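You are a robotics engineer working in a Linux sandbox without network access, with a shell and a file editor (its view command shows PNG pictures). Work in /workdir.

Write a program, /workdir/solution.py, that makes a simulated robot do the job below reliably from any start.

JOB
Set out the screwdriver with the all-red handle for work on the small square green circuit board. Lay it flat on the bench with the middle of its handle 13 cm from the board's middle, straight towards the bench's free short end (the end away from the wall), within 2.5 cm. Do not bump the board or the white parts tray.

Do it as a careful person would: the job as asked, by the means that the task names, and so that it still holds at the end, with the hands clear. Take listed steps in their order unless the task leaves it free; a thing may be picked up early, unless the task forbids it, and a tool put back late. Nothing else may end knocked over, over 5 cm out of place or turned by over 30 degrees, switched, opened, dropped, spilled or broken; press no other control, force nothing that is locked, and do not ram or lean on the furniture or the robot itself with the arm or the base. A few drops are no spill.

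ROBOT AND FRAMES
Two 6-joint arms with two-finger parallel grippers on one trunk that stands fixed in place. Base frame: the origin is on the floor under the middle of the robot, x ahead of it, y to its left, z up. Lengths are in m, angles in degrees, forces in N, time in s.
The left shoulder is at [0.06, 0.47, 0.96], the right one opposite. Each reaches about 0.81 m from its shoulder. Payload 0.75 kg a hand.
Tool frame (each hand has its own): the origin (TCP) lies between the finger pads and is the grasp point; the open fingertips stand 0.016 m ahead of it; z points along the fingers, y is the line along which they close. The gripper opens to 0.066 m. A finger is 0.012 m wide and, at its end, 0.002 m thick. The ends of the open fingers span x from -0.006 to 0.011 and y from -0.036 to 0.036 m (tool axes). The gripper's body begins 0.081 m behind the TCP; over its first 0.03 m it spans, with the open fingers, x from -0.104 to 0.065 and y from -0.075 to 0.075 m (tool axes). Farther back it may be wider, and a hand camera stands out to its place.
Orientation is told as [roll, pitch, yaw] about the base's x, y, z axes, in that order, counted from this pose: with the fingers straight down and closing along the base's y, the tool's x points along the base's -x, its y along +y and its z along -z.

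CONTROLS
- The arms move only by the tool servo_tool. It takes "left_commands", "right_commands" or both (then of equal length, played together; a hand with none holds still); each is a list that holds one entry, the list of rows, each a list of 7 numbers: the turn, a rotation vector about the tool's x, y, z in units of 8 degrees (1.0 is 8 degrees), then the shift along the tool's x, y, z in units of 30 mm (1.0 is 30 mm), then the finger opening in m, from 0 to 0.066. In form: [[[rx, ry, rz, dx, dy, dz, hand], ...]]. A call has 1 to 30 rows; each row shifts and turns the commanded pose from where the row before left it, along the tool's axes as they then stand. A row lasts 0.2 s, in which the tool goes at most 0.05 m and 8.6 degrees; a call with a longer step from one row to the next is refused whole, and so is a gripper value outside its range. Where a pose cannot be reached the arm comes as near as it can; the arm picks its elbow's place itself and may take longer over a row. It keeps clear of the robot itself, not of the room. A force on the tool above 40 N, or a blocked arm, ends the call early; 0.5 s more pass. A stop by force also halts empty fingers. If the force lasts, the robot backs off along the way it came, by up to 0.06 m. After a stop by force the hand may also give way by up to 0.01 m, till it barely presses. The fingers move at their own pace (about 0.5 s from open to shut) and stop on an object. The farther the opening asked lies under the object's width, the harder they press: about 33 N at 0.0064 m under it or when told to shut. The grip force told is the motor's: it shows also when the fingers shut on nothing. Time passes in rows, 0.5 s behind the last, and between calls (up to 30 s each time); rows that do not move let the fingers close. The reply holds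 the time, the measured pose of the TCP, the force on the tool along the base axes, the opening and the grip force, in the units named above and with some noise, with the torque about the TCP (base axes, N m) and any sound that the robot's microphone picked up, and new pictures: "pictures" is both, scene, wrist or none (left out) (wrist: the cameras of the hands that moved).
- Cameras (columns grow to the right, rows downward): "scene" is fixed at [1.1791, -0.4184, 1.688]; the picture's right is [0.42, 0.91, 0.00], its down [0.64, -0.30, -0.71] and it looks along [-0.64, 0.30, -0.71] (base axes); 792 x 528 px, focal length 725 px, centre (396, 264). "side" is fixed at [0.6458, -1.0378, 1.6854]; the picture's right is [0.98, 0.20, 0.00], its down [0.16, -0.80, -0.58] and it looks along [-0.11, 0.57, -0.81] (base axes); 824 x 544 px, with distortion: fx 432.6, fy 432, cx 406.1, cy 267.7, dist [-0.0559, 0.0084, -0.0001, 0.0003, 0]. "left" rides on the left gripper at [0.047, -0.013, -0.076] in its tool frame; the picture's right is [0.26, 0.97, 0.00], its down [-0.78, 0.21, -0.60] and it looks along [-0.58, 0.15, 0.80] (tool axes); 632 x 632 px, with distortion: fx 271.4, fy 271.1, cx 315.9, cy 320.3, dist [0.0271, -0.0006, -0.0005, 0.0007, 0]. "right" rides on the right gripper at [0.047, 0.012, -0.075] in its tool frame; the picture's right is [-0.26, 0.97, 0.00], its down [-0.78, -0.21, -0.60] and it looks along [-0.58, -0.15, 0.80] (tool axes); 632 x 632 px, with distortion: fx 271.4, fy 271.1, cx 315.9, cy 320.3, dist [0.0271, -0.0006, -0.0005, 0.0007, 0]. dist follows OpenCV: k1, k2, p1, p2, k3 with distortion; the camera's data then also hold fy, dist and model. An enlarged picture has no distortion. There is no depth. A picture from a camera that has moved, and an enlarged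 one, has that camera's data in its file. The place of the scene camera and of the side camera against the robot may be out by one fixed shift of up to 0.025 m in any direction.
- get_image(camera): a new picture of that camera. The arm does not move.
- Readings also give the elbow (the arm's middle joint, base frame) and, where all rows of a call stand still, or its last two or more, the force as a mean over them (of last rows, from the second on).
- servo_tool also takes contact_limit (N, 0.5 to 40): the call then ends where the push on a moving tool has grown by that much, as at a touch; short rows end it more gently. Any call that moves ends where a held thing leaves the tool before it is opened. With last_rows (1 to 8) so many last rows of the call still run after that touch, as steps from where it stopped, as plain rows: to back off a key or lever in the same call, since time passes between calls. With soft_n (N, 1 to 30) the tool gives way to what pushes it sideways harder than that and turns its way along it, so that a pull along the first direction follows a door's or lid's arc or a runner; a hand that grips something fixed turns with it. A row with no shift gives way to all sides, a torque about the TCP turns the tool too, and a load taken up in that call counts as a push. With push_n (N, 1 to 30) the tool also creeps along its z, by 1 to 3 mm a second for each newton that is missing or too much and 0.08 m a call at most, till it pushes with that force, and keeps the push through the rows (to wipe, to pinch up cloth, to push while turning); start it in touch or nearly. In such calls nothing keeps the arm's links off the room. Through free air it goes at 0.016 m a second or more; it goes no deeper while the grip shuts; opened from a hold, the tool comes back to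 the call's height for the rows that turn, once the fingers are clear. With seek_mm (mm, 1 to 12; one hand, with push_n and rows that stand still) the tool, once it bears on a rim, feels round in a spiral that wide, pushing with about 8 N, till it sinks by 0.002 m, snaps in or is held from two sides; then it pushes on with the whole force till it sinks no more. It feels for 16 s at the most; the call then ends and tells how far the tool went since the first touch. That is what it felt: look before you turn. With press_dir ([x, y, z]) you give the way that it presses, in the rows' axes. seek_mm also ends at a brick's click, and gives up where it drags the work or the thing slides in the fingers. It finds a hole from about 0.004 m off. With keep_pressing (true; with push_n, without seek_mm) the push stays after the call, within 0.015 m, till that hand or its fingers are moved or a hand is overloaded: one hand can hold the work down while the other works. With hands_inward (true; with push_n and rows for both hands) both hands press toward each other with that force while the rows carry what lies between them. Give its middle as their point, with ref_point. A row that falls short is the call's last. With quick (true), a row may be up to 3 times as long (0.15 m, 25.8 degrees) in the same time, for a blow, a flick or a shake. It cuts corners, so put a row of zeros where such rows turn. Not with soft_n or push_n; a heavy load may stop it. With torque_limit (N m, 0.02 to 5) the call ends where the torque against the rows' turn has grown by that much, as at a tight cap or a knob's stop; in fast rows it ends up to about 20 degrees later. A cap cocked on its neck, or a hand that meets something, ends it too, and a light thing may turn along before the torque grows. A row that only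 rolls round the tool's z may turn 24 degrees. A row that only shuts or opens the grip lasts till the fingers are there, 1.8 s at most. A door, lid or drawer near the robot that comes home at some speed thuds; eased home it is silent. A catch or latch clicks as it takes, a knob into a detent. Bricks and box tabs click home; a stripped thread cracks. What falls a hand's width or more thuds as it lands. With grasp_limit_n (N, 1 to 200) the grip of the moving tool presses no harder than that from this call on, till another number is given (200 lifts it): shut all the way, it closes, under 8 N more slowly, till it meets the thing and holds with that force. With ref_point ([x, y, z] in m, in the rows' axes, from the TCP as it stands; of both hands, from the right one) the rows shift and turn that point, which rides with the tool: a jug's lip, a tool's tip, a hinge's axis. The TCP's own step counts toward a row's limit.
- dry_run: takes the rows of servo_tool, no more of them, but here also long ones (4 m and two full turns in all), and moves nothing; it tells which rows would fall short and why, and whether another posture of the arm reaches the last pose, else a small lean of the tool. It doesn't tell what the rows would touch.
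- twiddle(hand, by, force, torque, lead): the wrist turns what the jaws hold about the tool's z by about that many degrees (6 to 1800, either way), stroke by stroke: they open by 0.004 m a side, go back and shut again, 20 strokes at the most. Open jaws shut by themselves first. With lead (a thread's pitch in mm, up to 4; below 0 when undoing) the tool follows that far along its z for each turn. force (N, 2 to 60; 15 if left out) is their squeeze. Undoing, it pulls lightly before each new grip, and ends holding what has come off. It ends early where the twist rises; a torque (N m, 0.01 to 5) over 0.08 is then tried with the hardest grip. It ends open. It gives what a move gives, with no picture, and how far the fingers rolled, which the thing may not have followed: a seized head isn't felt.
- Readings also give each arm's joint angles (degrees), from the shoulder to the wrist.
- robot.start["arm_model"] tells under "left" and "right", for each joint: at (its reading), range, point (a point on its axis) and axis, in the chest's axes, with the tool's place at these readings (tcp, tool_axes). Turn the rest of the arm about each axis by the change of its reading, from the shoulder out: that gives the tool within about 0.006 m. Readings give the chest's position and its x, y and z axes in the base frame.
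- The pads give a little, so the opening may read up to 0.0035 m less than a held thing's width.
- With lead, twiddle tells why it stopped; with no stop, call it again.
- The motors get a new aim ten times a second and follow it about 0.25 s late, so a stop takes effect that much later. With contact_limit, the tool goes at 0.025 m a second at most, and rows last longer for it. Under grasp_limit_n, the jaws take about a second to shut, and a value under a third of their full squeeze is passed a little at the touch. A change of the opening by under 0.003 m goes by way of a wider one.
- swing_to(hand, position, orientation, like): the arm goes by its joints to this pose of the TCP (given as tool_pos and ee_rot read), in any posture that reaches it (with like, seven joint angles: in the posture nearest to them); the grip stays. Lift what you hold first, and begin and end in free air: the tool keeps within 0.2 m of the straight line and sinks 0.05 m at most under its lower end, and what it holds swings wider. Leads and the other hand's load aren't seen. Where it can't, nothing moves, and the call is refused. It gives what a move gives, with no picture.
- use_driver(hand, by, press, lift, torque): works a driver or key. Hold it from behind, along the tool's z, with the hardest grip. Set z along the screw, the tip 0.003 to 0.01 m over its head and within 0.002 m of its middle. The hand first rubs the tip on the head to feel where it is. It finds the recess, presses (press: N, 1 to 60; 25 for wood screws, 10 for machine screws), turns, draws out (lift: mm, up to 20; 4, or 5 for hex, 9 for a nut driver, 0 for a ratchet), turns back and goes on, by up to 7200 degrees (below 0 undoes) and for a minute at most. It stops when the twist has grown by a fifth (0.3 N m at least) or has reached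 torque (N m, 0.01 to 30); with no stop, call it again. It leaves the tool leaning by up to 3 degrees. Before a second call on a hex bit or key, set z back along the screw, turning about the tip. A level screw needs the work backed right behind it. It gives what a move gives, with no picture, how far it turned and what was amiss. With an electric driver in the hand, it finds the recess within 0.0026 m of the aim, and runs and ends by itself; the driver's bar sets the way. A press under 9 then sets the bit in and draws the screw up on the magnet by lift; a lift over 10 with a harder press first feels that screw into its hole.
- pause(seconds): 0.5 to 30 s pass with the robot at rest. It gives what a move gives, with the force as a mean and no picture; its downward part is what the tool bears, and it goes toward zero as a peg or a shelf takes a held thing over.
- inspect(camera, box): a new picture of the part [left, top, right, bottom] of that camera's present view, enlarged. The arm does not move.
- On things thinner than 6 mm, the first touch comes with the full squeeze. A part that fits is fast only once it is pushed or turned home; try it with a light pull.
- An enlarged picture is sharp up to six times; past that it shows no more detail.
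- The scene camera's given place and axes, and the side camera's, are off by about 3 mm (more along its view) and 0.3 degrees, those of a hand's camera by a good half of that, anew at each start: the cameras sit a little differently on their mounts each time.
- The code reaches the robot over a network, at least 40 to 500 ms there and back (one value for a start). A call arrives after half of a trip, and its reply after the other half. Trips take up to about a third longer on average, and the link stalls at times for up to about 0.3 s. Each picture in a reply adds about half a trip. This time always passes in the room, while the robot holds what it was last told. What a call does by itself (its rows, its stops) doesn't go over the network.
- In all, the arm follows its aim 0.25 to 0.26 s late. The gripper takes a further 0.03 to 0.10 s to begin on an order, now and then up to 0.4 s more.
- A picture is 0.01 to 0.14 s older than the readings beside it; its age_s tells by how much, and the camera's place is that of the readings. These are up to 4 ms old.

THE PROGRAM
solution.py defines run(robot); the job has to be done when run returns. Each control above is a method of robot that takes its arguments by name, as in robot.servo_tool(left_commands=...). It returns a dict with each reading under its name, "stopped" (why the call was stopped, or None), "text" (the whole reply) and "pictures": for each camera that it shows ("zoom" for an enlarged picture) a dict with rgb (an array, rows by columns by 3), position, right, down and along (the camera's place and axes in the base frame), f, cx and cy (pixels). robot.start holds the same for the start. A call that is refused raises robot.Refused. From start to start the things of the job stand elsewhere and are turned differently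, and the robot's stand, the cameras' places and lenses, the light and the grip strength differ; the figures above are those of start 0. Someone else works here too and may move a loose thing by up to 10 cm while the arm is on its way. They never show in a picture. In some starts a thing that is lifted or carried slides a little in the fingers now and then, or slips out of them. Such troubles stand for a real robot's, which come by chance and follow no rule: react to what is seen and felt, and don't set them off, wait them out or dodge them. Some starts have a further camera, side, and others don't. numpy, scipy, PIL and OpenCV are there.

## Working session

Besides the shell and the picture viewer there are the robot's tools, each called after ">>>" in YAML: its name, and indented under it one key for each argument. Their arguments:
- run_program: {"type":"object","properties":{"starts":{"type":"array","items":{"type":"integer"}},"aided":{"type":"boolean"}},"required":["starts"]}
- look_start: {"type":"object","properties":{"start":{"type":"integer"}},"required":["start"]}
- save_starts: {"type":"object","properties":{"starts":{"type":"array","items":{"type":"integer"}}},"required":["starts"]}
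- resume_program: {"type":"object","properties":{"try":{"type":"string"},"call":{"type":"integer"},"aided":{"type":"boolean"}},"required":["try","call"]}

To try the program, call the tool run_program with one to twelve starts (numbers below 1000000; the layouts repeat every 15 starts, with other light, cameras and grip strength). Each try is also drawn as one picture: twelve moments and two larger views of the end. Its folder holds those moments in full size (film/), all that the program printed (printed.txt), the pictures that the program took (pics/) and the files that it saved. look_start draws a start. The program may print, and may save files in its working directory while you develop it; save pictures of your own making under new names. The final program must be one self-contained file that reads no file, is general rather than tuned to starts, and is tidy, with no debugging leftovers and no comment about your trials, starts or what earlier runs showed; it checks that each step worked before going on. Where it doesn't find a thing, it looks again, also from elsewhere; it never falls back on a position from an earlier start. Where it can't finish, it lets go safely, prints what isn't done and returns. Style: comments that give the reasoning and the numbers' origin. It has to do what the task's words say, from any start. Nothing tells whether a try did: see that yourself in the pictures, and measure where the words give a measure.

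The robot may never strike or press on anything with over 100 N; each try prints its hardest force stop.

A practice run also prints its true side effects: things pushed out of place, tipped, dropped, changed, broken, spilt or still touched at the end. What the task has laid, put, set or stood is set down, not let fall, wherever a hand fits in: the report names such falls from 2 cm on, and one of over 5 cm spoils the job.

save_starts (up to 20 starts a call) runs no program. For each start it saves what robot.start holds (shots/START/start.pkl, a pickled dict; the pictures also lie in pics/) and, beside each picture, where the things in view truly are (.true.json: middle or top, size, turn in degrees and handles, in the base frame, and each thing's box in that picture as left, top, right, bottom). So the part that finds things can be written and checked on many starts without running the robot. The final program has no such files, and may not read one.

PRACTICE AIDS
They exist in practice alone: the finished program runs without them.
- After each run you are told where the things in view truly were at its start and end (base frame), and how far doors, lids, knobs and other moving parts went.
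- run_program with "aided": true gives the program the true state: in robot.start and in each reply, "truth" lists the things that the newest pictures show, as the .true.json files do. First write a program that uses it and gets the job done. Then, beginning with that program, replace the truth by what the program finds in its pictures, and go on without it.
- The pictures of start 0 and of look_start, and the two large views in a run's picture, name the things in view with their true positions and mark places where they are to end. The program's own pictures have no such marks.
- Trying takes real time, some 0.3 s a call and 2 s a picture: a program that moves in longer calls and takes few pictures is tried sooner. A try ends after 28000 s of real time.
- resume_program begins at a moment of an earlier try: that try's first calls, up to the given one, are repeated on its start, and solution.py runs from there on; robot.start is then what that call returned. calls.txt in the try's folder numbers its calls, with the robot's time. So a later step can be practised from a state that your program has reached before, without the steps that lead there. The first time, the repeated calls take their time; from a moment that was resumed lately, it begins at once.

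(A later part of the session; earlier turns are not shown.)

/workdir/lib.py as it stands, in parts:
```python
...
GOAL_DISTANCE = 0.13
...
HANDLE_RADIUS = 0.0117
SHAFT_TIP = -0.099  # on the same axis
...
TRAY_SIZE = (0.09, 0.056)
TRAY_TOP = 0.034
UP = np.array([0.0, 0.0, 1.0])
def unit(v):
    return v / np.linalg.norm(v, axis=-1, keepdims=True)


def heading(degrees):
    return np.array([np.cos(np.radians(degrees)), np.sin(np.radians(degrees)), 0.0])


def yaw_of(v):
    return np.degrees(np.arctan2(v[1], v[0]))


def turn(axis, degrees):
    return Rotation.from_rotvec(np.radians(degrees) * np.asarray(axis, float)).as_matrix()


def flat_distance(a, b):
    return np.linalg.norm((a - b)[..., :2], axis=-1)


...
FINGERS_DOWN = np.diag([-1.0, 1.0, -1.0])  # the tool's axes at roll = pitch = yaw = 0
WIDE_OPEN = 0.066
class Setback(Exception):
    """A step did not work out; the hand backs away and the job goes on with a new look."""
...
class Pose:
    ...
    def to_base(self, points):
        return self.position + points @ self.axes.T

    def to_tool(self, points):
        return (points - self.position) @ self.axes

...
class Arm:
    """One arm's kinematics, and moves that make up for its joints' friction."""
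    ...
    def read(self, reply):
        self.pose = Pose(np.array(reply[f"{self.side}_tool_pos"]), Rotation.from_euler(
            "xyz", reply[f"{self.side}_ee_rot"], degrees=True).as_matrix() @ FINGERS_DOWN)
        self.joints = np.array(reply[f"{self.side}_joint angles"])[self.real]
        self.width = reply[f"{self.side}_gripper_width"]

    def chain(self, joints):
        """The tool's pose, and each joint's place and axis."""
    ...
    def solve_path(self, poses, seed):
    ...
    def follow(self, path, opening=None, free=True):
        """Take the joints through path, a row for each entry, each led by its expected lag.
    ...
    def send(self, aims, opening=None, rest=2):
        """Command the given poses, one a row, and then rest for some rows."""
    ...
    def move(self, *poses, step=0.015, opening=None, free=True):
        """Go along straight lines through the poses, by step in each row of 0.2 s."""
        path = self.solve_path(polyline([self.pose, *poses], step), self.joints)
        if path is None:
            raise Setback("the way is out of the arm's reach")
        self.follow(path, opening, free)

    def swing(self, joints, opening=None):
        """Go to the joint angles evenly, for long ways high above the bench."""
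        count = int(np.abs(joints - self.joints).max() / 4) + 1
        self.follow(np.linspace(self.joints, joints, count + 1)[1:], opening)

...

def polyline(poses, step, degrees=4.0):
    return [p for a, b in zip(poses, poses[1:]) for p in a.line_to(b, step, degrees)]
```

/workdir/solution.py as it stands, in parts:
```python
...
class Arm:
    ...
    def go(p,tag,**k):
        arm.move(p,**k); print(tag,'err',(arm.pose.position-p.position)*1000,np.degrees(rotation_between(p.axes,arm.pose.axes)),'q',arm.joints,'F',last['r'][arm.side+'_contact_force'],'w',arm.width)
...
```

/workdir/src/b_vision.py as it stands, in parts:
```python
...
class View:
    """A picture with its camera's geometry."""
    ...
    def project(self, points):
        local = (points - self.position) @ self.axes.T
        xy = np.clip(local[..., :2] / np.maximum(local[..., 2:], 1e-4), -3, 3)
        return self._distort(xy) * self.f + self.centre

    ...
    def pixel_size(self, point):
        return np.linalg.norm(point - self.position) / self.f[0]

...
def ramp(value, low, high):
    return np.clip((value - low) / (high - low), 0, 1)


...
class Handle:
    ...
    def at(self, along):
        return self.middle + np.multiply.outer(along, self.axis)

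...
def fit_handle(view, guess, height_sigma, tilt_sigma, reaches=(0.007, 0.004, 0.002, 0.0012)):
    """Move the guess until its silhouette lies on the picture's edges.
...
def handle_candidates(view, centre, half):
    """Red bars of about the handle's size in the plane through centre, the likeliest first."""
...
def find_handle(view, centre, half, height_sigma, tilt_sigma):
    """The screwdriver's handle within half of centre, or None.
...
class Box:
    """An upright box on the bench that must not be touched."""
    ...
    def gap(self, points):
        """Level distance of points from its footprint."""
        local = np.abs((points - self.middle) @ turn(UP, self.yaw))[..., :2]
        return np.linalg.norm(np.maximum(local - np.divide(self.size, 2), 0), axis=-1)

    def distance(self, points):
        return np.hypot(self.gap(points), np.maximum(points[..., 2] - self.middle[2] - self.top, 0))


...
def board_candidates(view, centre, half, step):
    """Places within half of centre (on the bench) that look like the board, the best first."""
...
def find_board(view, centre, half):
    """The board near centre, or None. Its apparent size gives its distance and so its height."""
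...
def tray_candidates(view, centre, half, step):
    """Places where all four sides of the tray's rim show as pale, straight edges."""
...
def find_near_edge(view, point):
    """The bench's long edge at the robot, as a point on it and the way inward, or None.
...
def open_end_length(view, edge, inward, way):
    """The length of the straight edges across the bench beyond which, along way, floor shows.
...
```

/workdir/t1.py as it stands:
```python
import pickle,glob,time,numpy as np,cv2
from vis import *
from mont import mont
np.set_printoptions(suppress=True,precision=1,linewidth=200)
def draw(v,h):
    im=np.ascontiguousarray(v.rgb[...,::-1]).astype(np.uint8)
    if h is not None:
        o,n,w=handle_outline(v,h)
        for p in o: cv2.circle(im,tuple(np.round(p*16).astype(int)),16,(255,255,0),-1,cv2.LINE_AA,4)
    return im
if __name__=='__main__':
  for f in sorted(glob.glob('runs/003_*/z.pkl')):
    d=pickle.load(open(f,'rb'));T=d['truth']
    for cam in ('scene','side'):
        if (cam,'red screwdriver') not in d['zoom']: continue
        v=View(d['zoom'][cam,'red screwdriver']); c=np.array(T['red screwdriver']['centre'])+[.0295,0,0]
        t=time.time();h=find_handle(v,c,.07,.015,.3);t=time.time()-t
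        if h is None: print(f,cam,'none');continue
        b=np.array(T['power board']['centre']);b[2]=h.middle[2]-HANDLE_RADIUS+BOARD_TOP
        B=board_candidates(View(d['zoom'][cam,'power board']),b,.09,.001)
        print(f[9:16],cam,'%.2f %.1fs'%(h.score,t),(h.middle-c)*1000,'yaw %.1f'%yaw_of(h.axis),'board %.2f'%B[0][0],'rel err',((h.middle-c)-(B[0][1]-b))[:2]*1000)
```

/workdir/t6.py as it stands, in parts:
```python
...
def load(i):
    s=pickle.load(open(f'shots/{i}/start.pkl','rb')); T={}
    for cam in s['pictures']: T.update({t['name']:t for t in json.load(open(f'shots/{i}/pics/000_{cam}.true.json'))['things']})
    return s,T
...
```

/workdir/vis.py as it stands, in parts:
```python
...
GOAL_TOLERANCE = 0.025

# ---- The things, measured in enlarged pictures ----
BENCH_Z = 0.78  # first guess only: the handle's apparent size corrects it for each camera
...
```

```bash
cd /workdir && cat > src/d_plan.py <<'EOF'
# ======================================= Planning =======================================

GRIP_OPENING = 0.044  # leaves 10 mm beside the handle for each finger
CARRY_HEIGHT = 0.025  # low, so that a slip does no harm; the readings' height errs by up to 0.01
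APPROACH = (0.125, 0.07, 0.03, 0.009)  # distances from the grip at which the hand looks


@dataclass
class Layout:
    """Where the things lie, all in one frame."""
    handle: Handle
    board: Box
    trays: list           # the tray, and any other pale box that looks like it
    edge: np.ndarray      # a point on the bench's long edge at the robot
    inward: np.ndarray    # from that edge across the bench
    free_way: np.ndarray  # along it, to the free short end

    @property
    def goal(self):
        return self.board.middle + GOAL_DISTANCE * self.free_way + HANDLE_RADIUS * UP

    @property
    def miss(self):
        return flat_distance(self.handle.middle, self.goal)

    def shifted(self, by):
        def moved(thing):
            return replace(thing, middle=thing.middle + by)
        return replace(self, handle=moved(self.handle), board=moved(self.board),
                       trays=[moved(tray) for tray in self.trays], edge=self.edge + by)


def finger_ends(opening):
    return np.array(list(product((-0.006, 0.011), (-opening / 2 - 0.003, opening / 2 + 0.003), (0.016,))))


def hand_points():
    """Points on the fingers, which widen towards their roots, and on the body (tool axes)."""
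    roots = np.array(list(product((-0.025, 0.025), (-0.052, 0.052), (-0.065,))))
    body = np.array(list(product(np.linspace(-0.104, 0.065, 6), np.linspace(-0.075, 0.075, 6),
                                 (-0.081, -0.111))))
    return np.vstack([*np.linspace(finger_ends(GRIP_OPENING), roots, 8), body])


HAND_POINTS = hand_points()


@dataclass
class Grip:
    """How the hand takes the handle. Leaning it gains the reach that a far handle needs."""
    way: int      # 1: the hand leans in from the shaft's side, -1: from the butt's
    pitch: float  # that lean; beyond 48 degrees the hand's body comes too near the bench
    roll: float   # a lean across the handle
    along: float  # the place on the handle; the weight's middle is near -0.01

    def pose(self, handle):
        """The hand's pose, with the ends of the open fingers 2 mm above the bench."""
        frame = turn(UP, yaw_of(self.way * handle.axis)) @ turn((1, 0, 0), self.roll)
        axes = frame @ turn((0, 1, 0), -self.pitch) @ FINGERS_DOWN
        rise = 0.002 - HANDLE_RADIUS - (finger_ends(GRIP_OPENING) @ axes[2]).min()
        return Pose(handle.at(self.along) + frame[:, 2] * rise / frame[2, 2], axes)


def backed_off(pose, distance):
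    """Back along the fingers and a little steeper: so the handle stays in the camera's view."""
    return pose.shifted(distance * unit(UP - 3 * pose.axes[:, 2]))


def carried(handle, start, end):
    """Where a held handle gets to when the hand goes from start to end."""
    return replace(handle, middle=end.to_base(start.to_tool(handle.middle)),
                   axis=end.axes @ start.axes.T @ handle.axis)


def strain(arm, pose):
    """A cost for stretching: near 0.59 the joints' friction reads as a 40 N push and stops the arm."""
    stretch = arm.stretch(pose)
    return (max(stretch - 0.54, 0) / 0.03) ** 2 if stretch < 0.6 else np.inf


def crowding(layout, poses, handles=()):
    """A cost for coming near the board or the tray; infinite if either would be touched.

    The screwdriver is not carried over them either, since it may slip.
    """
    hand = np.vstack([pose.to_base(HAND_POINTS) for pose in poses])
    tool = [handle.at(np.linspace(SHAFT_TIP, 0.04, 15)) for handle in handles]
    cost = 0.0
    for box in (layout.board, *layout.trays):
        room = min([box.distance(hand).min()] + [box.gap(t).min() - HANDLE_RADIUS for t in tool])
        cost += (max(0.04 - room, 0) / 0.02) ** 2 if room > 0.002 else np.inf
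    return cost


def joint_path(arm, poses, seed):
    """The joints along straight lines through the poses, or None if the arm cannot follow.

    Within 12 degrees of straight, the wrist would have to whip round.
    """
    path = arm.solve_path(polyline(poses, 0.04, 10), seed)
    return None if path is None or np.abs(path[:, 4]).min() < 12 else path


def placements(arm, pose, handle, layout):
    """(cost, pose) for each way to lay down the handle that the hand holds, cheapest first.

    Where this arm cannot reach the goal, it can lay the screwdriver part of the way there,
    pointing at the robot, for the other arm to take over.
    """
    yaw = yaw_of(handle.axis)
    options = [(0.0, yaw + by) for by in range(-170, 181, 10)]
    options += [(short, yaw_of(layout.inward)) for short in (0.05, 0.1, 0.15, 0.2, 0.25)
                if short < layout.miss - 0.04]
    found = []
    for short, new_yaw in options:
        spin = turn(UP, new_yaw - yaw)
        middle = layout.goal + short * unit(layout.handle.middle - layout.goal)
        end = Pose(middle + spin @ (pose.position - handle.middle), spin @ pose.axes)
        overhang = (layout.edge - middle - SHAFT_TIP * heading(new_yaw)) @ layout.inward
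        found.append((strain(arm, end) + abs((new_yaw - yaw + 180) % 360 - 180) / 100
                      + 30 * max(overhang + 0.01, 0) + (10 + 20 * short) * (short > 0), end))
    return sorted((entry for entry in found if entry[0] < np.inf), key=lambda entry: entry[0])


def plan_carry(arm, pose, joints, handle, layout):
    """The cheapest (cost, way) from pose to just above a place to lay the handle down."""
    best = (np.inf, None)
    for cost, end in placements(arm, pose, handle, layout):
        if cost >= best[0]:
            break
        cost += crowding(layout, [end], [carried(handle, pose, end)])
        above = end.shifted(CARRY_HEIGHT * UP)
        halfway = Pose((pose.position + above.position) / 2, pose.axes)
        # Straight; or first drawn out along the shaft; or round one side of something.
        for detour, vias in [(0.0, []), (0.3, [pose.shifted(-0.06 * heading(yaw_of(handle.axis)))]),
                             *((0.6, [halfway.shifted(0.1 * heading(a))]) for a in range(0, 360, 60))]:
            if cost + detour >= best[0]:
                break
            poses = polyline([pose, *vias, above], 0.02, 10)
            total = cost + detour + crowding(layout, poses, [carried(handle, pose, p) for p in poses])
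            if total < best[0] and joint_path(arm, [pose, *vias, above, end], joints) is not None:
                best = (total, [*vias, above])
    return best


def plan_grip(arms, layout):
    """The arm and the grip with which the screwdriver is best taken and brought to the goal."""
    handle, options = layout.handle, []
    for arm, *how in product(arms, (1, -1), (10, 20, 30, 35, 40, 44, 48), (0, -8, 8),
                             (-0.004, -0.012, -0.02)):
        grip = Grip(*how)
        pose = grip.pose(handle)
        cost = (strain(arm, pose) + (grip.pitch / 45) ** 4 + abs(grip.roll) / 12
                + ((grip.along + 0.004) / 0.012) ** 2)
        if cost < np.inf:
            cost += crowding(layout, [pose, *(backed_off(pose, d) for d in APPROACH)])
            least = min([entry[0] for entry in placements(arm, pose, handle, layout)] + [np.inf])
            options.append((cost + least, cost, arm, grip, pose))
    best = (np.inf, None, None)
    for bound, cost, arm, grip, pose in sorted(options, key=lambda option: option[0]):
        if bound >= best[0] - 0.3:  # the rest could not be noticeably better
            break
        lifted = pose.shifted(CARRY_HEIGHT * UP)
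        path = joint_path(arm, [arm.pose, backed_off(pose, APPROACH[0]), pose, lifted], arm.joints)
        if path is not None:
            cost += plan_carry(arm, lifted, path[-1], carried(handle, pose, lifted), layout)[0]
            best = min(best, (cost, arm, grip), key=lambda entry: entry[0])
    if best[1] is None:
        raise Setback("neither arm can take the screwdriver there without touching something")
    return best[1:]


EOF
cat src/a_head.py src/b_vision.py src/c_arm.py src/d_plan.py > lib.py && cat > t9.py <<'EOF'
from t6 import load
from lib import *
import time,sys
np.set_printoptions(suppress=True,precision=3,linewidth=200)
class R: pass
def setup(i):
    s,T=load(i); r=R(); r.start=s; arms=[Arm(r,x) for x in('left','right')]
    for a in arms: a.joints=np.array([0,-30,100,0,110,0.]); a.pose=a.chain(a.joints)[0]
    f=lambda n:np.array(T[n]['centre'])*[1,1,0]+[0,0,.78]
    tr=T['white parts tray']
    L=Layout(Handle(f('red screwdriver')+[.0295,0,.0117],heading(0)),Box(f('power board'),T['power board']['yaw'],(.05,.05),.009),[Box(f('white parts tray'),tr['yaw'],TRAY_SIZE,TRAY_TOP)],np.array([T['bare bench edge']['top'][0]-.125,0,.78]),heading(0),heading(90))
    return arms,L
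def show(i,arms,L):
    t=time.time()
    try: arm,g=plan_grip(arms,L)
    except Setback as e: print(i,L.handle.middle,'FAIL %.1fs'%(time.time()-t)); return
    t=time.time()-t
    p=g.pose(L.handle); up=p.shifted(CARRY_HEIGHT*UP); q=joint_path(arm,[arm.pose,backed_off(p,.125),p,up],arm.joints)[-1]
    c,way=plan_carry(arm,up,q,carried(L.handle,p,up),L); h=carried(L.handle,p,way[-1])
    print(i,L.handle.middle[:2],L.goal[:2],arm.side,g,'st %.3f %.3f'%(arm.stretch(p),arm.stretch(way[-1])),'crowd %.1f carry %.1f'%(crowding(L,[p]),c),len(way),'yaw %.0f miss %.2f %.1fs'%(yaw_of(h.axis),flat_distance(h.middle,L.goal),t))
if __name__=='__main__':
    print(load(0)[1]['white parts tray'])
    for i in range(15): show(i,*setup(i))
EOF
python3 t9.py
```

```text
{'name': 'white parts tray', 'centre': [0.728, -0.045, 0.797], 'size': [0.056, 0.09, 0.034], 'yaw': 179.0, 'tilt': 0, 'foot_top_z': [0.78, 0.814], 'box': [486, 163, 510, 194]}
0 [0.615 0.08 ] [ 0.396 -0.089] left Grip(way=1, pitch=40, roll=-8, along=-0.004) st 0.560 0.527 crowd 0.0 carry 0.3 1 yaw -30 miss 0.00 0.2s
1 [ 0.672 -0.146] [ 0.385 -0.048] right Grip(way=1, pitch=40, roll=8, along=-0.012) st 0.560 0.535 crowd 1.3 carry 4.0 2 yaw -40 miss 0.00 18.6s
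2 [0.667 0.11 ] [ 0.466 -0.096] left Grip(way=1, pitch=48, roll=-8, along=-0.012) st 0.562 0.544 crowd 0.0 carry 0.3 1 yaw -30 miss 0.00 0.1s
3 [0.614 0.114] [ 0.375 -0.015] left Grip(way=1, pitch=40, roll=0, along=-0.004) st 0.552 0.454 crowd 0.0 carry 0.7 1 yaw -40 miss 0.00 0.5s
4 [0.596 0.099] [0.422 0.019] left Grip(way=1, pitch=40, roll=0, along=-0.004) st 0.549 0.507 crowd 0.0 carry 0.0 1 yaw 0 miss 0.00 0.2s
5 [ 0.58  -0.032] [ 0.41  -0.193] right Grip(way=1, pitch=44, roll=8, along=-0.004) st 0.562 0.329 crowd 0.0 carry 0.0 1 yaw 0 miss 0.00 0.2s
6 [0.584 0.154] [ 0.417 -0.086] left Grip(way=1, pitch=35, roll=0, along=-0.004) st 0.514 0.550 crowd 0.0 carry 0.5 1 yaw -40 miss 0.00 0.2s
7 [0.631 0.075] [ 0.442 -0.097] left Grip(way=1, pitch=44, roll=-8, along=-0.004) st 0.569 0.541 crowd 0.0 carry 0.4 1 yaw -40 miss 0.00 0.2s
8 [0.639 0.074] [0.489 0.006] left Grip(way=1, pitch=48, roll=-8, along=-0.004) st 0.569 0.523 crowd 0.0 carry 0.0 1 yaw -0 miss 0.00 0.2s
9 [ 0.61  -0.039] [0.431 0.032] right Grip(way=1, pitch=48, roll=8, along=-0.004) st 0.572 0.529 crowd 0.0 carry 0.1 1 yaw 0 miss 0.00 0.1s
10 [0.668 0.111] [ 0.398 -0.046] left Grip(way=1, pitch=48, roll=-8, along=-0.004) st 0.568 0.474 crowd 0.0 carry 0.3 1 yaw -30 miss 0.00 0.2s
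11 [ 0.583 -0.037] [0.412 0.037] right Grip(way=1, pitch=44, roll=8, along=-0.004) st 0.560 0.529 crowd 0.0 carry 0.0 1 yaw 0 miss 0.00 0.2s
12 [0.675 0.157] [0.421 0.078] left Grip(way=1, pitch=48, roll=0, along=-0.004) st 0.560 0.444 crowd 0.0 carry 0.0 1 yaw 0 miss 0.00 0.2s
13 [0.612 0.055] [ 0.5   -0.027] left Grip(way=1, pitch=44, roll=-8, along=-0.004) st 0.568 0.543 crowd 0.0 carry 0.1 1 yaw -10 miss 0.00 0.2s
14 [0.566 0.018] [ 0.391 -0.05 ] left Grip(way=1, pitch=44, roll=-8, along=-0.004) st 0.563 0.482 crowd 0.0 carry 0.4 1 yaw -30 miss 0.00 0.3s
```

```bash
cd /workdir && python3 - <<'EOF'
s=open('src/d_plan.py').read()
old=s[s.index("    best = (np.inf, None, None)\n    for bound"):]
new='''    plans = []
    for bound, cost, arm, grip, pose in sorted(options, key=lambda option: option[0])[:60]:
        if bound == np.inf or len(plans) == 3:  # the later ones are hardly ever better
            break
        lifted = pose.shifted(CARRY_HEIGHT * UP)
        path = joint_path(arm, [arm.pose, backed_off(pose, APPROACH[0]), pose, lifted], arm.joints)
        if path is not None:
            cost += plan_carry(arm, lifted, path[-1], carried(handle, pose, lifted), layout)[0]
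            plans += [(cost, arm, grip)] if cost < np.inf else []
    if not plans:
        raise Setback("neither arm can take the screwdriver there without touching something")
    return min(plans, key=lambda plan: plan[0])[1:]


'''
s=s.replace(old,new)
open('src/d_plan.py','w').write(s)
s=open('src/c_arm.py').read()
old=s[s.index("    def swing(self"):s.index("def polyline")]
new='''    def settle(self, pose, step=0.015):
        """Go to pose in free air, and once or twice more if the friction was misjudged."""
        for _ in range(3):
            self.move(pose, step=step)
            if np.linalg.norm(self.pose.position - pose.position) < 0.004:
                return
            step = 0.005

    def swing(self, joints):
        """Go to the joint angles evenly, for long ways high above the bench."""
        count = int(np.abs(joints - self.joints).max() / 5) + 1
        self.follow(np.linspace(self.joints, joints, count + 1)[1:])
        if not self.aim_known:  # after a stop, giving a pose outright makes the command known again
            aim = self.pose
            angles = Rotation.from_matrix(aim.axes @ FINGERS_DOWN).as_euler("xyz", degrees=True)
            like = np.zeros(len(self.real))
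            like[self.real] = self.joints
            reply = self.robot.swing_to(hand=self.side, position=aim.position.tolist(),
                                        orientation=angles.tolist(), like=like.tolist())
            self.read(reply)
            self.aim, self.aim_known = aim, not reply["stopped"]

    def set_fingers(self, opening):
        self.send([], opening, rest=4)


'''
s=s.replace(old,new)
open('src/c_arm.py','w').write(s)
EOF
sed -i "s/tr\['yaw'\],TRAY_SIZE/tr['yaw']+90,TRAY_SIZE/" t9.py
cat > src/e_job.py <<'EOF'
# ======================================== The job ========================================

WORK_AREA = np.array([0.55, 0.0, BENCH_Z])  # all that the arms reach lies within 0.6 of it
FOLDED = np.array([0.0, -30, 100, 0, 110, 0])  # joint angles that draw the hand in and up
# The measurement errs by up to 0.007, so a measured 0.014 is safely within the tolerance.
GOOD_ENOUGH = 0.014
ROUNDS = 10


class Look:
    """One camera at one moment: a whole picture to search in, enlarged ones to measure in."""

    def __init__(self, robot, camera):
        self.robot, self.camera = robot, camera
        self.view = View(robot.get_image(camera=camera)["pictures"][camera])

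    def enlarged(self, point):
        """The picture around point, 0.16 m high; more than six times shows no more."""
        size = self.view.size * np.clip(0.16 / self.view.pixel_size(point) / self.view.size[1], 1 / 6, 1)
        corner = np.clip(self.view.project(point) - size / 2, 0, self.view.size - size)
        box = [int(round(v)) for v in (*corner, *(corner + size))]
        return View(self.robot.inspect(camera=self.camera, box=box)["pictures"]["zoom"])

    def board(self, centre=WORK_AREA, half=0.6):
        for guess in board_candidates(self.view, centre, half, 0.002):
            board = find_board(self.enlarged(guess.middle), guess.middle, 0.06)
            if board:
                return board
        return None

    def handle(self, centre, half):
        """The handle, lying on the bench within half of centre, which gives the bench's height."""
        for guess in handle_candidates(self.view, centre + HANDLE_RADIUS * UP, half):
            handle = find_handle(self.enlarged(guess.middle), guess.middle, 0.06, 0.001, 0.3)
            if handle:
                return handle
        return None

    def trays(self, centre):
        return [box for box in tray_candidates(self.view, centre, 0.36, 0.002) if box.score > 0.7]


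class Job:
    def __init__(self, robot):
        self.robot = robot
        self.arms = [Arm(robot, side) for side in ("left", "right")]
        self.cameras = [name for name in ("scene", "side") if name in robot.start["pictures"]]
        # Every whole picture so far; the bench stands still, so any of them may show its ends.
        self.views = {name: [View(picture)] for name, picture in robot.start["pictures"].items()}
        self.bench = None
        self.rest = {arm.side: self.resting_places(arm) for arm in self.arms}

    def look(self, camera):
        look = Look(self.robot, camera)
        self.views[camera].append(look.view)
        return look

    # ---- Looking ----

    def resting_places(self, arm):
        """Folded postures, the one that hides least of the work area from the cameras first.

        The arm turns outward by 30 degrees at most, since the wall may be near.
        """
        spots = WORK_AREA + np.array(list(product((-0.17, 0, 0.12), np.linspace(-0.3, 0.2, 6), (0,))))

        def hidden(joints):
            tool, points, _ = arm.chain(joints)
            links = np.linspace(points[1:5], [*points[2:5], tool.position], 6).reshape(-1, 3)
            share = abs(joints[0]) / 1000
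            for weight, camera in zip((2, 1), self.cameras):
                eye = self.views[camera][0].position
                off = np.linalg.norm(np.cross(links[:, None] - eye, unit(spots - eye)), axis=-1)
                share += weight * ramp(off.min(0), 0.13, 0.06).mean()
            return share

        return sorted((FOLDED + np.eye(6)[0] * by for by in (0, 40, 80, -30)), key=hidden)

    def viewpoints(self):
        """Looks from the fixed cameras, then with the arms elsewhere, then from the hands."""
        yield from map(self.look, self.cameras)
        for arm in self.arms:
            self.rest[arm.side].append(self.rest[arm.side].pop(0))
        self.clear_hands()
        yield from map(self.look, self.cameras)
        for (aside, yaw), arm in product(((0.1, 0), (0.14, -25), (0.05, -15)), self.arms):
            sign = np.sign(arm.shoulder[1])
            # Leaning by 20 degrees, the camera sees the work area in the half above the fingers.
            arm.move(Pose(np.array([0.38, sign * aside, BENCH_Z + 0.25]),
                          turn(UP, sign * yaw) @ turn((0, 1, 0), -20) @ FINGERS_DOWN),
                     step=0.04, opening=WIDE_OPEN)
            yield self.look(arm.side)
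            self.clear_hands()

    def find_bench(self, point):
        """The near edge, the way inward and the way to the free end, or None while in doubt."""
        edges = (find_near_edge(view, point) for name in self.cameras for view in self.views[name][::-1])
        edge, inward = next(filter(None, edges), (None, None))
        if edge is None:
            return None
        along = np.cross(UP, inward)
        left, right = (sum(open_end_length(view, edge, inward, way) for views in self.views.values()
                           for view in views) for way in (along, -along))
        if abs(left - right) < max(0.1, min(left, right)):
            return None
        return edge, inward, np.sign(left - right) * along

    def survey(self):
        """The layout and the camera that showed it. One camera must show both board and handle."""
        missing, trays = "the board", []
        for look in self.viewpoints():
            board = look.board()
            if board is None:
                continue
            self.bench = self.bench or self.find_bench(board.middle)
            handle = look.handle(np.r_[WORK_AREA[:2], board.middle[2]], 0.6)
            if handle:
                trays = look.trays(np.r_[(handle.middle + board.middle)[:2] / 2, board.middle[2]]) or trays
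            if handle and self.bench:
                layout = Layout(handle, board, trays, *self.bench)
                if trays or layout.miss < GOOD_ENOUGH:
                    self.clear_hands()
                    return layout, look.camera
            missing = ("the screwdriver" if handle is None else
                       "the bench's free end" if self.bench is None else "the tray")
        raise Setback(f"no camera shows {missing}")

    def refreshed(self, layout, camera):
        """The layout after a new look for what someone may have moved. Hidden things stay."""
        for name in sorted(self.cameras, key=lambda name: name != camera):
            look = Look(self.robot, name)
            board = look.board(layout.board.middle, 0.17)
            middle = np.r_[(layout.handle.middle + layout.goal)[:2] / 2, layout.board.middle[2]]
            # Two cameras differ by up to 0.012, a hand's camera from them by up to 0.05.
            least = 0.006 if name == camera else 0.015 if camera in self.cameras else 0.05
            layout = replace(layout, trays=layout.trays + [
                tray for tray in look.trays(middle)
                if all(flat_distance(tray.middle, old.middle) > 2 * least for old in layout.trays)])
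            if board:
                # Compared where the camera's ray meets the known height, which is surer.
                ray = board.middle - look.view.position
                board.middle += ray * (layout.board.middle - board.middle)[2] / ray[2]
                moved = flat_distance(board.middle, layout.board.middle) > least
                return replace(layout, board=board) if moved else layout
        return layout

    def hand_view(self, arm):
        return Look(self.robot, arm.side).view

    # ---- Handling ----

    def pick_up(self, arm, grip, layout, camera):
        """Close in on the handle by the hand's camera, grip it and lift it.

        Returns the handle, and the shift from the layout's frame to that of the arm's readings.
        """
        arm.settle(backed_off(grip.pose(layout.handle), APPROACH[0]), step=0.04)
        handle = find_handle(self.hand_view(arm), layout.handle.middle, 0.08, 0.012, 4)
        # The fixed camera's shift and the readings' error add up to 0.05 and 8 degrees at most.
        if (handle is None or np.linalg.norm(handle.middle - layout.handle.middle) > 0.05
                or abs(np.cross(handle.axis, layout.handle.axis)[2]) > np.sin(np.radians(12))
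                or handle.axis @ layout.handle.axis < 0):
            raise Setback("the screwdriver is not where it was seen")
        arm.opening = GRIP_OPENING
        for distance in APPROACH[1:]:
            arm.settle(backed_off(grip.pose(handle), distance), step=max(distance / 4, 0.006))
            seen = fit_handle(self.hand_view(arm), handle, 0.006, 4)
            if seen.score > 0.55:
                handle = seen
            elif distance > 0.02:  # nearer than that, the fingers hide much of it
                raise Setback("the hand's camera has lost the screwdriver")
        shift = handle.middle - layout.handle.middle
        arm.move(grip.pose(handle), step=0.004, free=False)
        arm.set_fingers(0.0)
        if not 0.016 < arm.width < 0.03:
            raise Setback("the fingers did not close on the handle")
        gripped = arm.pose
        arm.settle(gripped.shifted(CARRY_HEIGHT * UP), step=0.008)
        return self.in_hand(arm, carried(handle, gripped, arm.pose)), shift

    def in_hand(self, arm, expected):
        """Where the held handle is now; it may have slid in the fingers."""
        if arm.width < 0.016:
            raise Setback("the handle has slipped out of the fingers")
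        seen = fit_handle(self.hand_view(arm), expected, 0.005, 6)
        return seen if seen.score > 0.55 else expected

    def carry(self, arm, handle, layout, camera, shift):
        """Take the handle to above the goal, which moves if the board is moved meanwhile."""
        layout = self.refreshed(layout, camera)
        for _ in range(4):
            start = arm.pose
            way = plan_carry(arm, start, arm.joints, handle, layout.shifted(shift))[1]
            if way is None:
                raise Setback("there is no free way to the goal with this grip")
            arm.move(*way, step=0.012)
            expected = carried(handle, start, arm.pose)
            handle, before = self.in_hand(arm, expected), layout
            layout = self.refreshed(layout, camera)
            if layout.board is before.board and len(layout.trays) == len(before.trays):
                # Make up for a slide in the fingers, but not for how far the arm trails.
                return way[-1].shifted((expected.middle - handle.middle) * [1, 1, 0])
        raise Setback("the things on the bench keep being moved")

    def lay_down(self, arm, above):
        """Lower the screwdriver until the bench holds the hand back, and let go.

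        The force readings are mostly friction, but the soft arm shows a touch plainly: it
        stays above its target. Staying 5 mm more than in free air, it presses with about 5 N.
        """
        free_lag = np.inf
        for depth in np.arange(0.008, CARRY_HEIGHT + 0.04, 0.004):
            target = above.shifted(-depth * UP)
            arm.move(target, step=0.004, free=False)
            lag = arm.pose.position[2] - target.position[2]
            free_lag = min(free_lag, lag, 0.006)
            if lag - free_lag > 0.005:
                break
        arm.send([arm.aim.shifted((lag - free_lag - 0.002) * UP)])  # or the hand would drop on opening
        arm.set_fingers(GRIP_OPENING)

    def clear_hands(self):
        """Lay down what a hand still holds, and fold both arms away."""
        for arm in self.arms:
            if arm.opening == 0 and arm.width > 0.003:
                self.lay_down(arm, arm.pose.shifted(0.008 * UP))
            if arm.pose.position[2] < BENCH_Z + 0.09:
                arm.move(backed_off(arm.pose, 0.09), step=0.012, free=False)
            if np.abs(arm.joints - self.rest[arm.side][0]).max() > 5 or not arm.aim_known:
                arm.swing(self.rest[arm.side][0])
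            if arm.opening < WIDE_OPEN - 0.003:
                arm.set_fingers(WIDE_OPEN)

    def move_screwdriver(self, layout, camera):
        arm, grip = plan_grip(self.arms, layout)
        handle, shift = self.pick_up(arm, grip, layout, camera)
        self.lay_down(arm, self.carry(arm, handle, layout, camera, shift))


def run(robot):
    job = Job(robot)
    for rounds_left in range(ROUNDS, -1, -1):
        try:
            job.clear_hands()
            layout, camera = job.survey()
            state = f"the handle's middle lies {layout.miss * 1000:.0f} mm from the goal"
            if layout.miss < (GOOD_ENOUGH if rounds_left else GOAL_TOLERANCE):
                print(f"Done: {state}.")
                return
            if rounds_left:
                job.move_screwdriver(layout, camera)
        except (Setback, robot.Refused) as setback:
            state = str(setback)
            print(f"Setback: {state}.")
    print(f"Not done: the screwdriver is not set out; {state}.")
EOF
cat > src/z_debug.py <<'EOF'


# ---- practice only ----
import time as _time
_run = run
def run(robot):
    np.set_printoptions(suppress=True, precision=1, linewidth=200)
    S = dict(t=0, truth={}, F=0)
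    class R:
        start = robot.start
        Refused = robot.Refused
        def __getattr__(self, name):
            def call(**k):
                r = getattr(robot, name)(**k)
                S['t'] = r.get('t', S['t'])
                for side in ('left', 'right'):
                    if name == 'servo_tool' and side + '_commands' in k:
                        S['F'] = max(S['F'], np.linalg.norm(r[side + '_contact_force']))
                if r.get('stopped'): print('   STOP', name, r['stopped'])
                for t in r.get('truth') or []:
                    o = S['truth'].get(t['name'])
                    if 'centre' in t and o and t['name'] != 'red screwdriver' and np.linalg.norm(np.subtract(o['centre'], t['centre'])) > .003:
                        print('   t=%.0f MOVED' % S['t'], t['name'], o['centre'], t['centre'])
                    S['truth'][t['name']] = t
                return r
            return call
    def tr():
        t = S['truth'].get('red screwdriver')
        return '' if not t else ' true %s %s %s' % ((np.array(t['centre']) - .0295 * heading(t['yaw'])) * 1000, t['yaw'], t['tilt'])
    def wrap(owner, name, say):
        f = getattr(owner, name) if not isinstance(owner, dict) else owner[name]
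        def g(*a, **k):
            t0 = _time.process_time(); r = f(*a, **k); m = say(a, k, r)
            if m: print('%4.0f %s %s (%.1fs)' % (S['t'], name, m, _time.process_time() - t0))
            return r
        if isinstance(owner, dict): owner[name] = g
        else: setattr(owner, name, g)
    H = lambda h: 'None' if h is None else '%.2f %s yaw %.1f tilt %.1f' % (h.score, h.middle * 1000, yaw_of(h.axis), np.degrees(h.axis[2]))
    B = lambda b: 'None' if b is None else '%.2f %s' % (b.score, b.middle * 1000)
    G = globals()
    wrap(Look, 'board', lambda a, k, r: a[0].camera + ' ' + B(r))
    wrap(Look, 'handle', lambda a, k, r: a[0].camera + ' ' + H(r) + tr())
    wrap(Job, 'survey', lambda a, k, r: 'miss %.1f way %.1f trays %s' % (r[0].miss * 1000, yaw_of(r[0].free_way), [B(t) for t in r[0].trays]))
    wrap(G, 'plan_grip', lambda a, k, r: '%s %s st %.3f' % (r[0].side, r[1], r[0].stretch(r[1].pose(a[1].handle))))
    wrap(Arm, 'move', lambda a, k, r: 'err %s F %.0f w %.4f' % ((a[0].pose.position - a[-1].position) * 1000, S.update(G=S['F'], F=0) or S['G'], a[0].width))
    depth = [0]
    fh, ft = G['find_handle'], G['fit_handle']
    def find(v, *a):
        depth[0] += 1; r = fh(v, *a); depth[0] -= 1
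        if a[2] > .002: print('     hand find', H(r), tr())
        return r
    def fit(*a, **k):
        r = ft(*a, **k)
        if not depth[0]: print('     hand fit', H(r), tr())
        return r
    G['find_handle'], G['fit_handle'] = find, fit
    _run(R())
EOF
cat > build.sh <<'EOF'
#!/bin/bash
cd /workdir
cat src/a_head.py src/b_vision.py > vis.py
cat src/a_head.py src/b_vision.py src/c_arm.py src/d_plan.py src/e_job.py > lib.py
if [ "$1" = final ]; then cp lib.py solution.py; else cat lib.py src/z_debug.py > solution.py; fi
python3 -m py_compile solution.py
EOF
chmod +x build.sh; ./build.sh; python3 t9.py | sed -n 3p
cat > t7.py <<'EOF'
from t9 import *
for i in (1,2,5,12):
    arms,L=setup(i); arm,g=plan_grip(arms,L); p=backed_off(g.pose(L.handle),.09); q=joint_path(arm,[arm.pose,p],arm.joints)[-1]
    for az in(0,80,-30):
        Z=[arm.chain(j)[0].to_base(HAND_POINTS)[:,2].min()-.78 for j in np.linspace(q,FOLDED+np.eye(6)[0]*az,8)]; print(i,az,np.array(Z))
for i in range(60):
    s,T=load(i); r=R(); r.start=s; j=Job(r); print([int(j.rest[k][0][0]) for k in j.rest],end='')
EOF
python3 t7.py
```

```text
1 [ 0.672 -0.146] [ 0.385 -0.048] right Grip(way=1, pitch=44, roll=8, along=-0.012) st 0.552 0.539 crowd 3.0 carry 2.0 2 yaw -40 miss 0.00 1.5s
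1 0 [0.077 0.141 0.193 0.238 0.275 0.308 0.335 0.356]
1 80 [0.077 0.141 0.193 0.238 0.275 0.308 0.335 0.356]
1 -30 [0.077 0.141 0.193 0.238 0.275 0.308 0.335 0.356]
2 0 [0.074 0.142 0.196 0.24  0.277 0.308 0.335 0.356]
2 80 [0.074 0.142 0.196 0.24  0.277 0.308 0.335 0.356]
2 -30 [0.074 0.142 0.196 0.24  0.277 0.308 0.335 0.356]
5 0 [0.077 0.143 0.197 0.241 0.279 0.311 0.337 0.356]
5 80 [0.077 0.143 0.197 0.241 0.279 0.311 0.337 0.356]
5 -30 [0.077 0.143 0.197 0.241 0.279 0.311 0.337 0.356]
12 0 [0.074 0.138 0.192 0.238 0.276 0.308 0.335 0.356]
12 80 [0.074 0.138 0.192 0.238 0.276 0.308 0.335 0.356]
12 -30 [0.074 0.138 0.192 0.238 0.276 0.308 0.335 0.356]
[0, 0][0, 0][0, 40][0, 0][0, 0][0, 0][0, 0][0, 0][0, 0][0, 80][0, 0][0, 0][0, 0][0, 0][0, 0][0, 0][0, 0][80, 0][0, 0][0, 0][0, 0][0, -30][0, 0][0, 0][0, 0][0, 0][0, 0][0, 0][0, 0][0, 40][0, 0][0, 0][0, 0][0, 0][0, 0][0, 40][0, 0][0, 0][0, 80][0, 40][0, 0][0, 0][0, 0][0, 0][0, 0][0, 0][0, 0][0, 0][0, 0][0, 0][0, 0][0, 0][0, 0][0, 0][0, 0][0, -30][0, 0][0, 0][0, 0][0, 0]
```

>>> run_program:
  starts: [18,19,20]
  aided: true

```text
start 18: the program ran to its end; ended at 208 s after 121 calls; force stops 0; side effects: none; picture: runs/008_start18/film.png
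truly, at the start (base frame, m): red screwdriver middle [0.585, 0.114, 0.792], turned -180.0 degrees; bare bench edge top [0.425, -0.28, 0.78], turned 90.0 degrees; power board middle [0.375, -0.145, 0.784], turned 90.0 degrees; white parts tray middle [0.707, 0.017, 0.797], turned 70.0 degrees; orange left-turning propeller middle [0.626, -0.1, 0.783], turned -171.0 degrees; orange right-turning propeller middle [0.611, -0.242, 0.783], turned -134.0 degrees; capacitor middle [0.621, -0.351, 0.79], turned -170.0 degrees
truly, at the end (base frame, m): red screwdriver middle [0.354, 0.009, 0.792], turned 124.0 degrees; bare bench edge top [0.425, -0.28, 0.78], turned 90.0 degrees; power board middle [0.375, -0.145, 0.784], turned 90.0 degrees; white parts tray middle [0.707, 0.017, 0.797], turned 70.0 degrees
truly, parts that move: beeper switch turns from -16 (shut) to 16 (open) degrees: -16 at the start, -16 to -16 on the way, -16 at the end; transmitter model wheel turns from 0 (shut) to 360 (open) degrees: -0 at the start, -0 to -0 on the way, -0 at the end; pitch stick turns from 0 (shut) to 24 (open) degrees: -0.1 at the start, -0.1 to -0.1 on the way, -0.1 at the end
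r [-0.4 -0.7  3.1] F 11 w 0.0250 (0.0s)
 169 move err [-1.1  1.3 -0.6] F 20 w 0.0443 (0.0s)
 174 board scene 0.91 [ 367.3 -129.6  791. ] (0.5s)
 174 handle scene 0.69 [ 808.4 -398.4  802.8] yaw 94.1 tilt -0.0 true [370.5 -15.5 792. ] 124.0 60 (2.0s)
 174 survey miss 596.1 way 90.9 trays ['1.00 [701.9  34.  791. ]', '0.78 [ 819.9 -158.   791. ]'] (4.5s)
Setback: neither arm can take the screwdriver there without touching something.
 174 board scene 0.91 [ 367.1 -129.6  790.8] (0.5s)
 174 handle scene 0.69 [ 808.2 -398.6  802.6] yaw 94.0 tilt 0.0 true [370.5 -15.5 792. ] 124.0 60 (2.5s)
 174 survey miss 596.2 way 90.9 trays ['1.00 [701.6  33.9 790.8]', '0.79 [ 819.6 -158.1  790.8]'] (5.0s)
Setback: neither arm can take the screwdriver there without touching something.
 174 board scene 0.91 [ 366.7 -129.6  790.6] (0.6s)
 174 handle scene 0.69 [ 808.1 -398.7  802.4] yaw 94.1 tilt -0.0 true [370.5 -15.5 792. ] 124.0 60 (2.2s)
 174 survey miss 596.4 way 90.9 trays ['1.00 [701.4  35.9 790.6]', '0.78 [ 819.4 -158.1  790.6]'] (5.1s)
Setback: neither arm can take the screwdriver there without touching something.
 174 board scene 0.91 [ 367.  -129.6  790.8] (0.6s)
 174 handle scene 0.69 [ 808.2 -398.6  802.6] yaw 94.1 tilt -0.0 true [370.5 -15.5 792. ] 124.0 60 (3.4s)
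 174 survey miss 596.2 way 90.9 trays ['1.00 [701.6  33.9 790.8]', '0.79 [ 819.6 -158.1  790.8]'] (6.6s)
Setback: neither arm can take the screwdriver there without touching something.
 174 board scene 0.91 [ 367.2 -129.6  790.9] (0.5s)
 174 handle scene 0.69 [ 808.3 -398.5  802.7] yaw 94.0 tilt 0.0 true [370.5 -15.5 792. ] 124.0 60 (2.0s)
 174 survey miss 596.2 way 90.9 trays ['1.00 [701.7  33.9 790.9]', '0.79 [ 819.7 -158.1  790.9]'] (4.3s)
Setback: neither arm can take the screwdriver there without touching something.
 174 board scene 0.91 [ 367.1 -129.6  790.8] (0.7s)
 174 handle scene 0.69 [ 808.2 -398.6  802.6] yaw 94.1 tilt -0.0 true [370.5 -15.5 792. ] 124.0 60 (2.6s)
 174 survey miss 596.2 way 90.9 trays ['1.00 [701.7  33.9 790.8]', '0.79 [ 819.7 -158.1  790.8]'] (5.4s)
Setback: neither arm can take the screwdriver there without touching something.
 174 board scene 0.91 [ 366.7 -129.7  790.6] (0.7s)
 174 handle scene 0.68 [ 808.  -398.6  802.4] yaw 94.2 tilt -0.0 true [370.5 -15.5 792. ] 124.0 60 (3.0s)
 174 survey miss 596.4 way 90.9 trays ['1.00 [701.4  33.9 790.6]', '0.80 [ 819.4 -158.1  790.6]'] (5.6s)
Not done: the screwdriver is not set out; the handle's middle lies 596 mm from the goal.

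start 19: the program ran to its end; ended at 66 s after 39 calls; force stops 0; side effects: none; picture: runs/008_start19/film.png
truly, at the start (base frame, m): red screwdriver middle [0.567, 0.099, 0.792], turned -180.0 degrees; bare bench edge top [0.425, -0.33, 0.78], turned 90.0 degrees; power board middle [0.422, -0.111, 0.784], turned 90.0 degrees; white parts tray middle [0.669, -0.016, 0.797], turned 105.0 degrees; orange left-turning propeller middle [0.626, -0.15, 0.783], turned -171.0 degrees; orange right-turning propeller middle [0.611, -0.292, 0.783], turned -134.0 degrees; capacitor middle [0.621, -0.401, 0.79], turned -170.0 degrees; green left-turning propeller middle [0.715, -0.242, 0.783], turned 152.0 degrees; spare battery connector middle [0.663, -0.403, 0.784], turned 131.0 degrees; purple battery plug middle [0.689, -0.401, 0.784], turned 96.0 degrees; beeper switch middle [0.818, -0.114, 0.854], turned to -16.0 degrees (shut -16.0, open 16.0); purple standoff middle [0.705, -0.404, 0.783], turned 90.0 degrees
truly, at the end (base frame, m): red screwdriver middle [0.39, 0.014, 0.792], turned -180.0 degrees; bare bench edge top [0.425, -0.33, 0.78], turned 90.0 degrees; power board middle [0.422, -0.111, 0.784], turned 90.0 degrees; white parts tray middle [0.669, -0.016, 0.797], turned 105.0 degrees
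truly, parts that move: beeper switch turns from -16 (shut) to 16 (open) degrees: -16 at the start, -16 to -16 on the way, -16 at the end
 [0.909, 0.044, 0.783] [0.908, 0.031, 0.783]
   t=32 MOVED 200 mm cable tie [0.906, 0.068, 0.784] [0.911, 0.04, 0.784]
   t=32 MOVED 200 mm cable tie [0.911, 0.04, 0.784] [0.909, 0.027, 0.784]
   t=32 MOVED 250 mm cable tie [0.908, 0.031, 0.783] [0.91, 0.02, 0.783]
   t=32 MOVED 250 mm cable tie [0.91, 0.02, 0.783] [0.919, 0.051, 0.783]
     hand fit 0.85 [602.4 117.8 812.5] yaw 5.6 tilt -2.4  true [596.5 104.  817. ] -178.0 0
   t=32 MOVED 250 mm cable tie [0.919, 0.051, 0.783] [0.907, 0.056, 0.783]
   t=32 MOVED 200 mm cable tie [0.909, 0.027, 0.784] [0.906, 0.068, 0.784]
   t=32 MOVED 250 mm cable tie [0.907, 0.056, 0.783] [0.909, 0.044, 0.783]
   t=32 MOVED 250 mm cable tie [0.909, 0.044, 0.783] [0.908, 0.031, 0.783]
   t=32 MOVED 200 mm cable tie [0.906, 0.068, 0.784] [0.911, 0.04, 0.784]
   t=32 MOVED 200 mm cable tie [0.911, 0.04, 0.784] [0.909, 0.027, 0.784]
   t=32 MOVED 250 mm cable tie [0.908, 0.031, 0.783] [0.91, 0.02, 0.783]
   t=32 MOVED 250 mm cable tie [0.91, 0.02, 0.783] [0.919, 0.051, 0.783]
   t=32 MOVED 250 mm cable tie [0.919, 0.051, 0.783] [0.907, 0.056, 0.783]
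   t=32 MOVED 200 mm cable tie [0.909, 0.027, 0.784] [0.906, 0.068, 0.784]
   t=32 MOVED 250 mm cable tie [0.907, 0.056, 0.783] [0.909, 0.044, 0.783]
   t=32 MOVED 250 mm cable tie [0.909, 0.044, 0.783] [0.908, 0.031, 0.783]
   t=32 MOVED 200 mm cable tie [0.906, 0.068, 0.784] [0.911, 0.04, 0.784]
   t=32 MOVED 200 mm cable tie [0.911, 0.04, 0.784] [0.909, 0.027, 0.784]
   t=32 MOVED 250 mm cable tie [0.908, 0.031, 0.783] [0.91, 0.02, 0.783]
   t=32 MOVED 250 mm cable tie [0.91, 0.02, 0.783] [0.919, 0.051, 0.783]
  32 board scene 0.95 [ 430.9 -104.2  786.8] (0.4s)
  40 move err [2.6 1.5 2.2] F 21 w 0.0254 (0.0s)
     hand fit 0.85 [428.9  33.2 813.6] yaw 5.8 tilt -1.8  true [421.5  18.5 816. ] -179.0 1
  40 board scene 0.81 [ 436.7 -101.1  793.8] (0.3s)
  46 move err [ 1.5 -2.4  2.1] F 12 w 0.0250 (0.0s)
  47 move err [-0.   2.2 -0.8] F 7 w 0.0250 (0.0s)
  48 move err [-0.7  0.7  0.4] F 19 w 0.0250 (0.0s)
  50 move err [-0.1 -0.1  0.7] F 18 w 0.0250 (0.0s)
  51 move err [ 0.6 -1.8  2.8] F 19 w 0.0250 (0.0s)
  52 move err [ 1.  -2.6  6.6] F 9 w 0.0250 (0.0s)
  58 move err [0.6 0.2 2.7] F 20 w 0.0439 (0.0s)
  64 board scene 0.89 [ 434.2 -102.5  790.8] (0.7s)
  64 handle scene 1.00 [433.8  22.9 803.5] yaw 0.2 tilt -0.3 true [419.5  14.  792. ] -180.0 0 (0.9s)
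  64 survey miss 4.6 way 90.3 trays ['1.00 [682.   -5.8 790.8]'] (3.9s)
Done: the handle's middle lies 5 mm from the goal.

start 20: the program ran to its end; ended at 130 s after 101 calls; force stops 0; side effects: none; picture: runs/008_start20/film.png
truly, at the start (base frame, m): red screwdriver middle [0.55, -0.032, 0.792], turned -180.0 degrees; bare bench edge top [0.425, -0.38, 0.78], turned 90.0 degrees; power board middle [0.41, -0.323, 0.784], turned 90.0 degrees; white parts tray middle [0.708, -0.041, 0.797], turned -57.0 degrees; orange right-turning propeller middle [0.611, -0.342, 0.783], turned -134.0 degrees; capacitor middle [0.621, -0.451, 0.79], turned -170.0 degrees; orange left-turning propeller middle [0.626, -0.2, 0.783], turned -171.0 degrees; spare battery connector middle [0.663, -0.453, 0.784], turned 131.0 degrees; purple battery plug middle [0.689, -0.451, 0.784], turned 96.0 degrees; green left-turning propeller middle [0.715, -0.292, 0.783], turned 152.0 degrees; purple standoff middle [0.705, -0.454, 0.783], turned 90.0 degrees; battery lead middle [0.676, -0.511, 0.79]; battery lead middle [0.683, -0.511, 0.79]; arm switch middle [0.824, -0.28, 0.854], turned to -16.0 degrees (shut -16.0, open 16.0); purple flight battery middle [0.67, -0.595, 0.795], turned -92.0 degrees; transmitter model wheel middle [0.828, -0.222, 0.847], turned to -0.0 degrees (shut 0.0, open 360.0)
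truly, at the end (base frame, m): red screwdriver middle [0.55, -0.032, 0.792], turned -180.0 degrees; bare bench edge top [0.425, -0.38, 0.78], turned 90.0 degrees; power board middle [0.41, -0.323, 0.784], turned 90.0 degrees; white parts tray middle [0.708, -0.041, 0.797], turned -57.0 degrees
truly, parts that move: arm switch turns from -16 (shut) to 16 (open) degrees: -16 at the start, -16 to -16 on the way, -16 at the end; transmitter model wheel turns from 0 (shut) to 360 (open) degrees: -0 at the start, -0 to -0 on the way, -0 at the end
 board side 0.96 [ 384.2 -322.6  786.5] (0.6s)
   6 handle side 0.64 [ 788.2 -518.5  798.5] yaw -92.6 tilt 0.0 true [579.5 -32.  792. ] -180.0 0 (4.1s)
   6 survey miss 519.1 way 90.0 trays ['0.86 [ 572.2 -738.6  786.5]', '0.75 [ 894.2 -468.6  786.5]', '0.72 [ 790.2 -250.6  786.5]', '0.72 [ 756.2 -614.6  786.5]'] (10.3s)
Setback: neither arm can take the screwdriver there without touching something.
   6 board scene 0.96 [ 395.3 -329.9  777.5] (0.6s)
   6 handle scene None true [579.5 -32.  792. ] -180.0 0 (3.1s)
   6 board side 0.96 [ 384.1 -322.6  786.4] (0.8s)
   6 handle side 0.64 [ 788.2 -518.5  798.5] yaw -92.6 tilt 0.0 true [579.5 -32.  792. ] -180.0 0 (3.1s)
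   6 survey miss 519.2 way 90.0 trays ['0.86 [ 572.1 -738.5  786.4]', '0.75 [ 894.1 -468.5  786.4]', '0.72 [ 790.1 -250.5  786.4]', '0.71 [ 756.1 -614.5  786.4]'] (9.4s)
Setback: neither arm can take the screwdriver there without touching something.
   6 board scene 0.96 [ 395.  -330.2  777. ] (0.5s)
   6 handle scene None true [579.5 -32.  792. ] -180.0 0 (2.5s)
   6 board side 0.96 [ 384.8 -322.6  787. ] (0.5s)
   6 handle side 0.63 [ 788.6 -518.5  799. ] yaw -92.5 tilt 0.0 true [579.5 -32.  792. ] -180.0 0 (2.4s)
   6 survey miss 518.9 way 90.0 trays ['0.85 [ 572.7 -738.5  787. ]', '0.75 [ 894.7 -468.5  787. ]', '0.73 [ 756.7 -614.5  787. ]', '0.71 [ 684.7 -316.5  787. ]'] (7.8s)
Setback: neither arm can take the screwdriver there without touching something.
   6 board scene 0.96 [ 395.  -330.1  777.1] (0.7s)
   6 handle scene None true [579.5 -32.  792. ] -180.0 0 (2.4s)
   6 board side 0.96 [ 384.1 -322.6  786.4] (0.6s)
   6 handle side 0.63 [ 788.2 -518.5  798.5] yaw -92.6 tilt 0.0 true [579.5 -32.  792. ] -180.0 0 (3.2s)
   6 survey miss 519.2 way 90.0 trays ['0.85 [ 572.2 -738.5  786.4]', '0.75 [ 894.2 -468.5  786.4]', '0.72 [ 790.2 -250.5  786.4]', '0.71 [ 756.2 -614.5  786.4]'] (9.5s)
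Setback: neither arm can take the screwdriver there without touching something.
   6 board scene 0.96 [ 395.2 -330.   777.3] (0.6s)
   6 handle scene None true [579.5 -32.  792. ] -180.0 0 (2.4s)
   6 board side 0.96 [ 384.6 -322.6  786.8] (0.5s)
   6 handle side 0.63 [ 788.5 -518.5  798.9] yaw -92.6 tilt 0.0 true [579.5 -32.  792. ] -180.0 0 (2.6s)
   6 survey miss 519.0 way 90.0 trays ['0.85 [ 572.5 -738.5  786.8]', '0.75 [ 894.5 -468.5  786.8]', '0.71 [ 808.5 -268.5  786.8]', '0.71 [ 756.5 -614.5  786.8]'] (8.2s)
Not done: the screwdriver is not set out; the handle's middle lies 519 mm from the goal.
```

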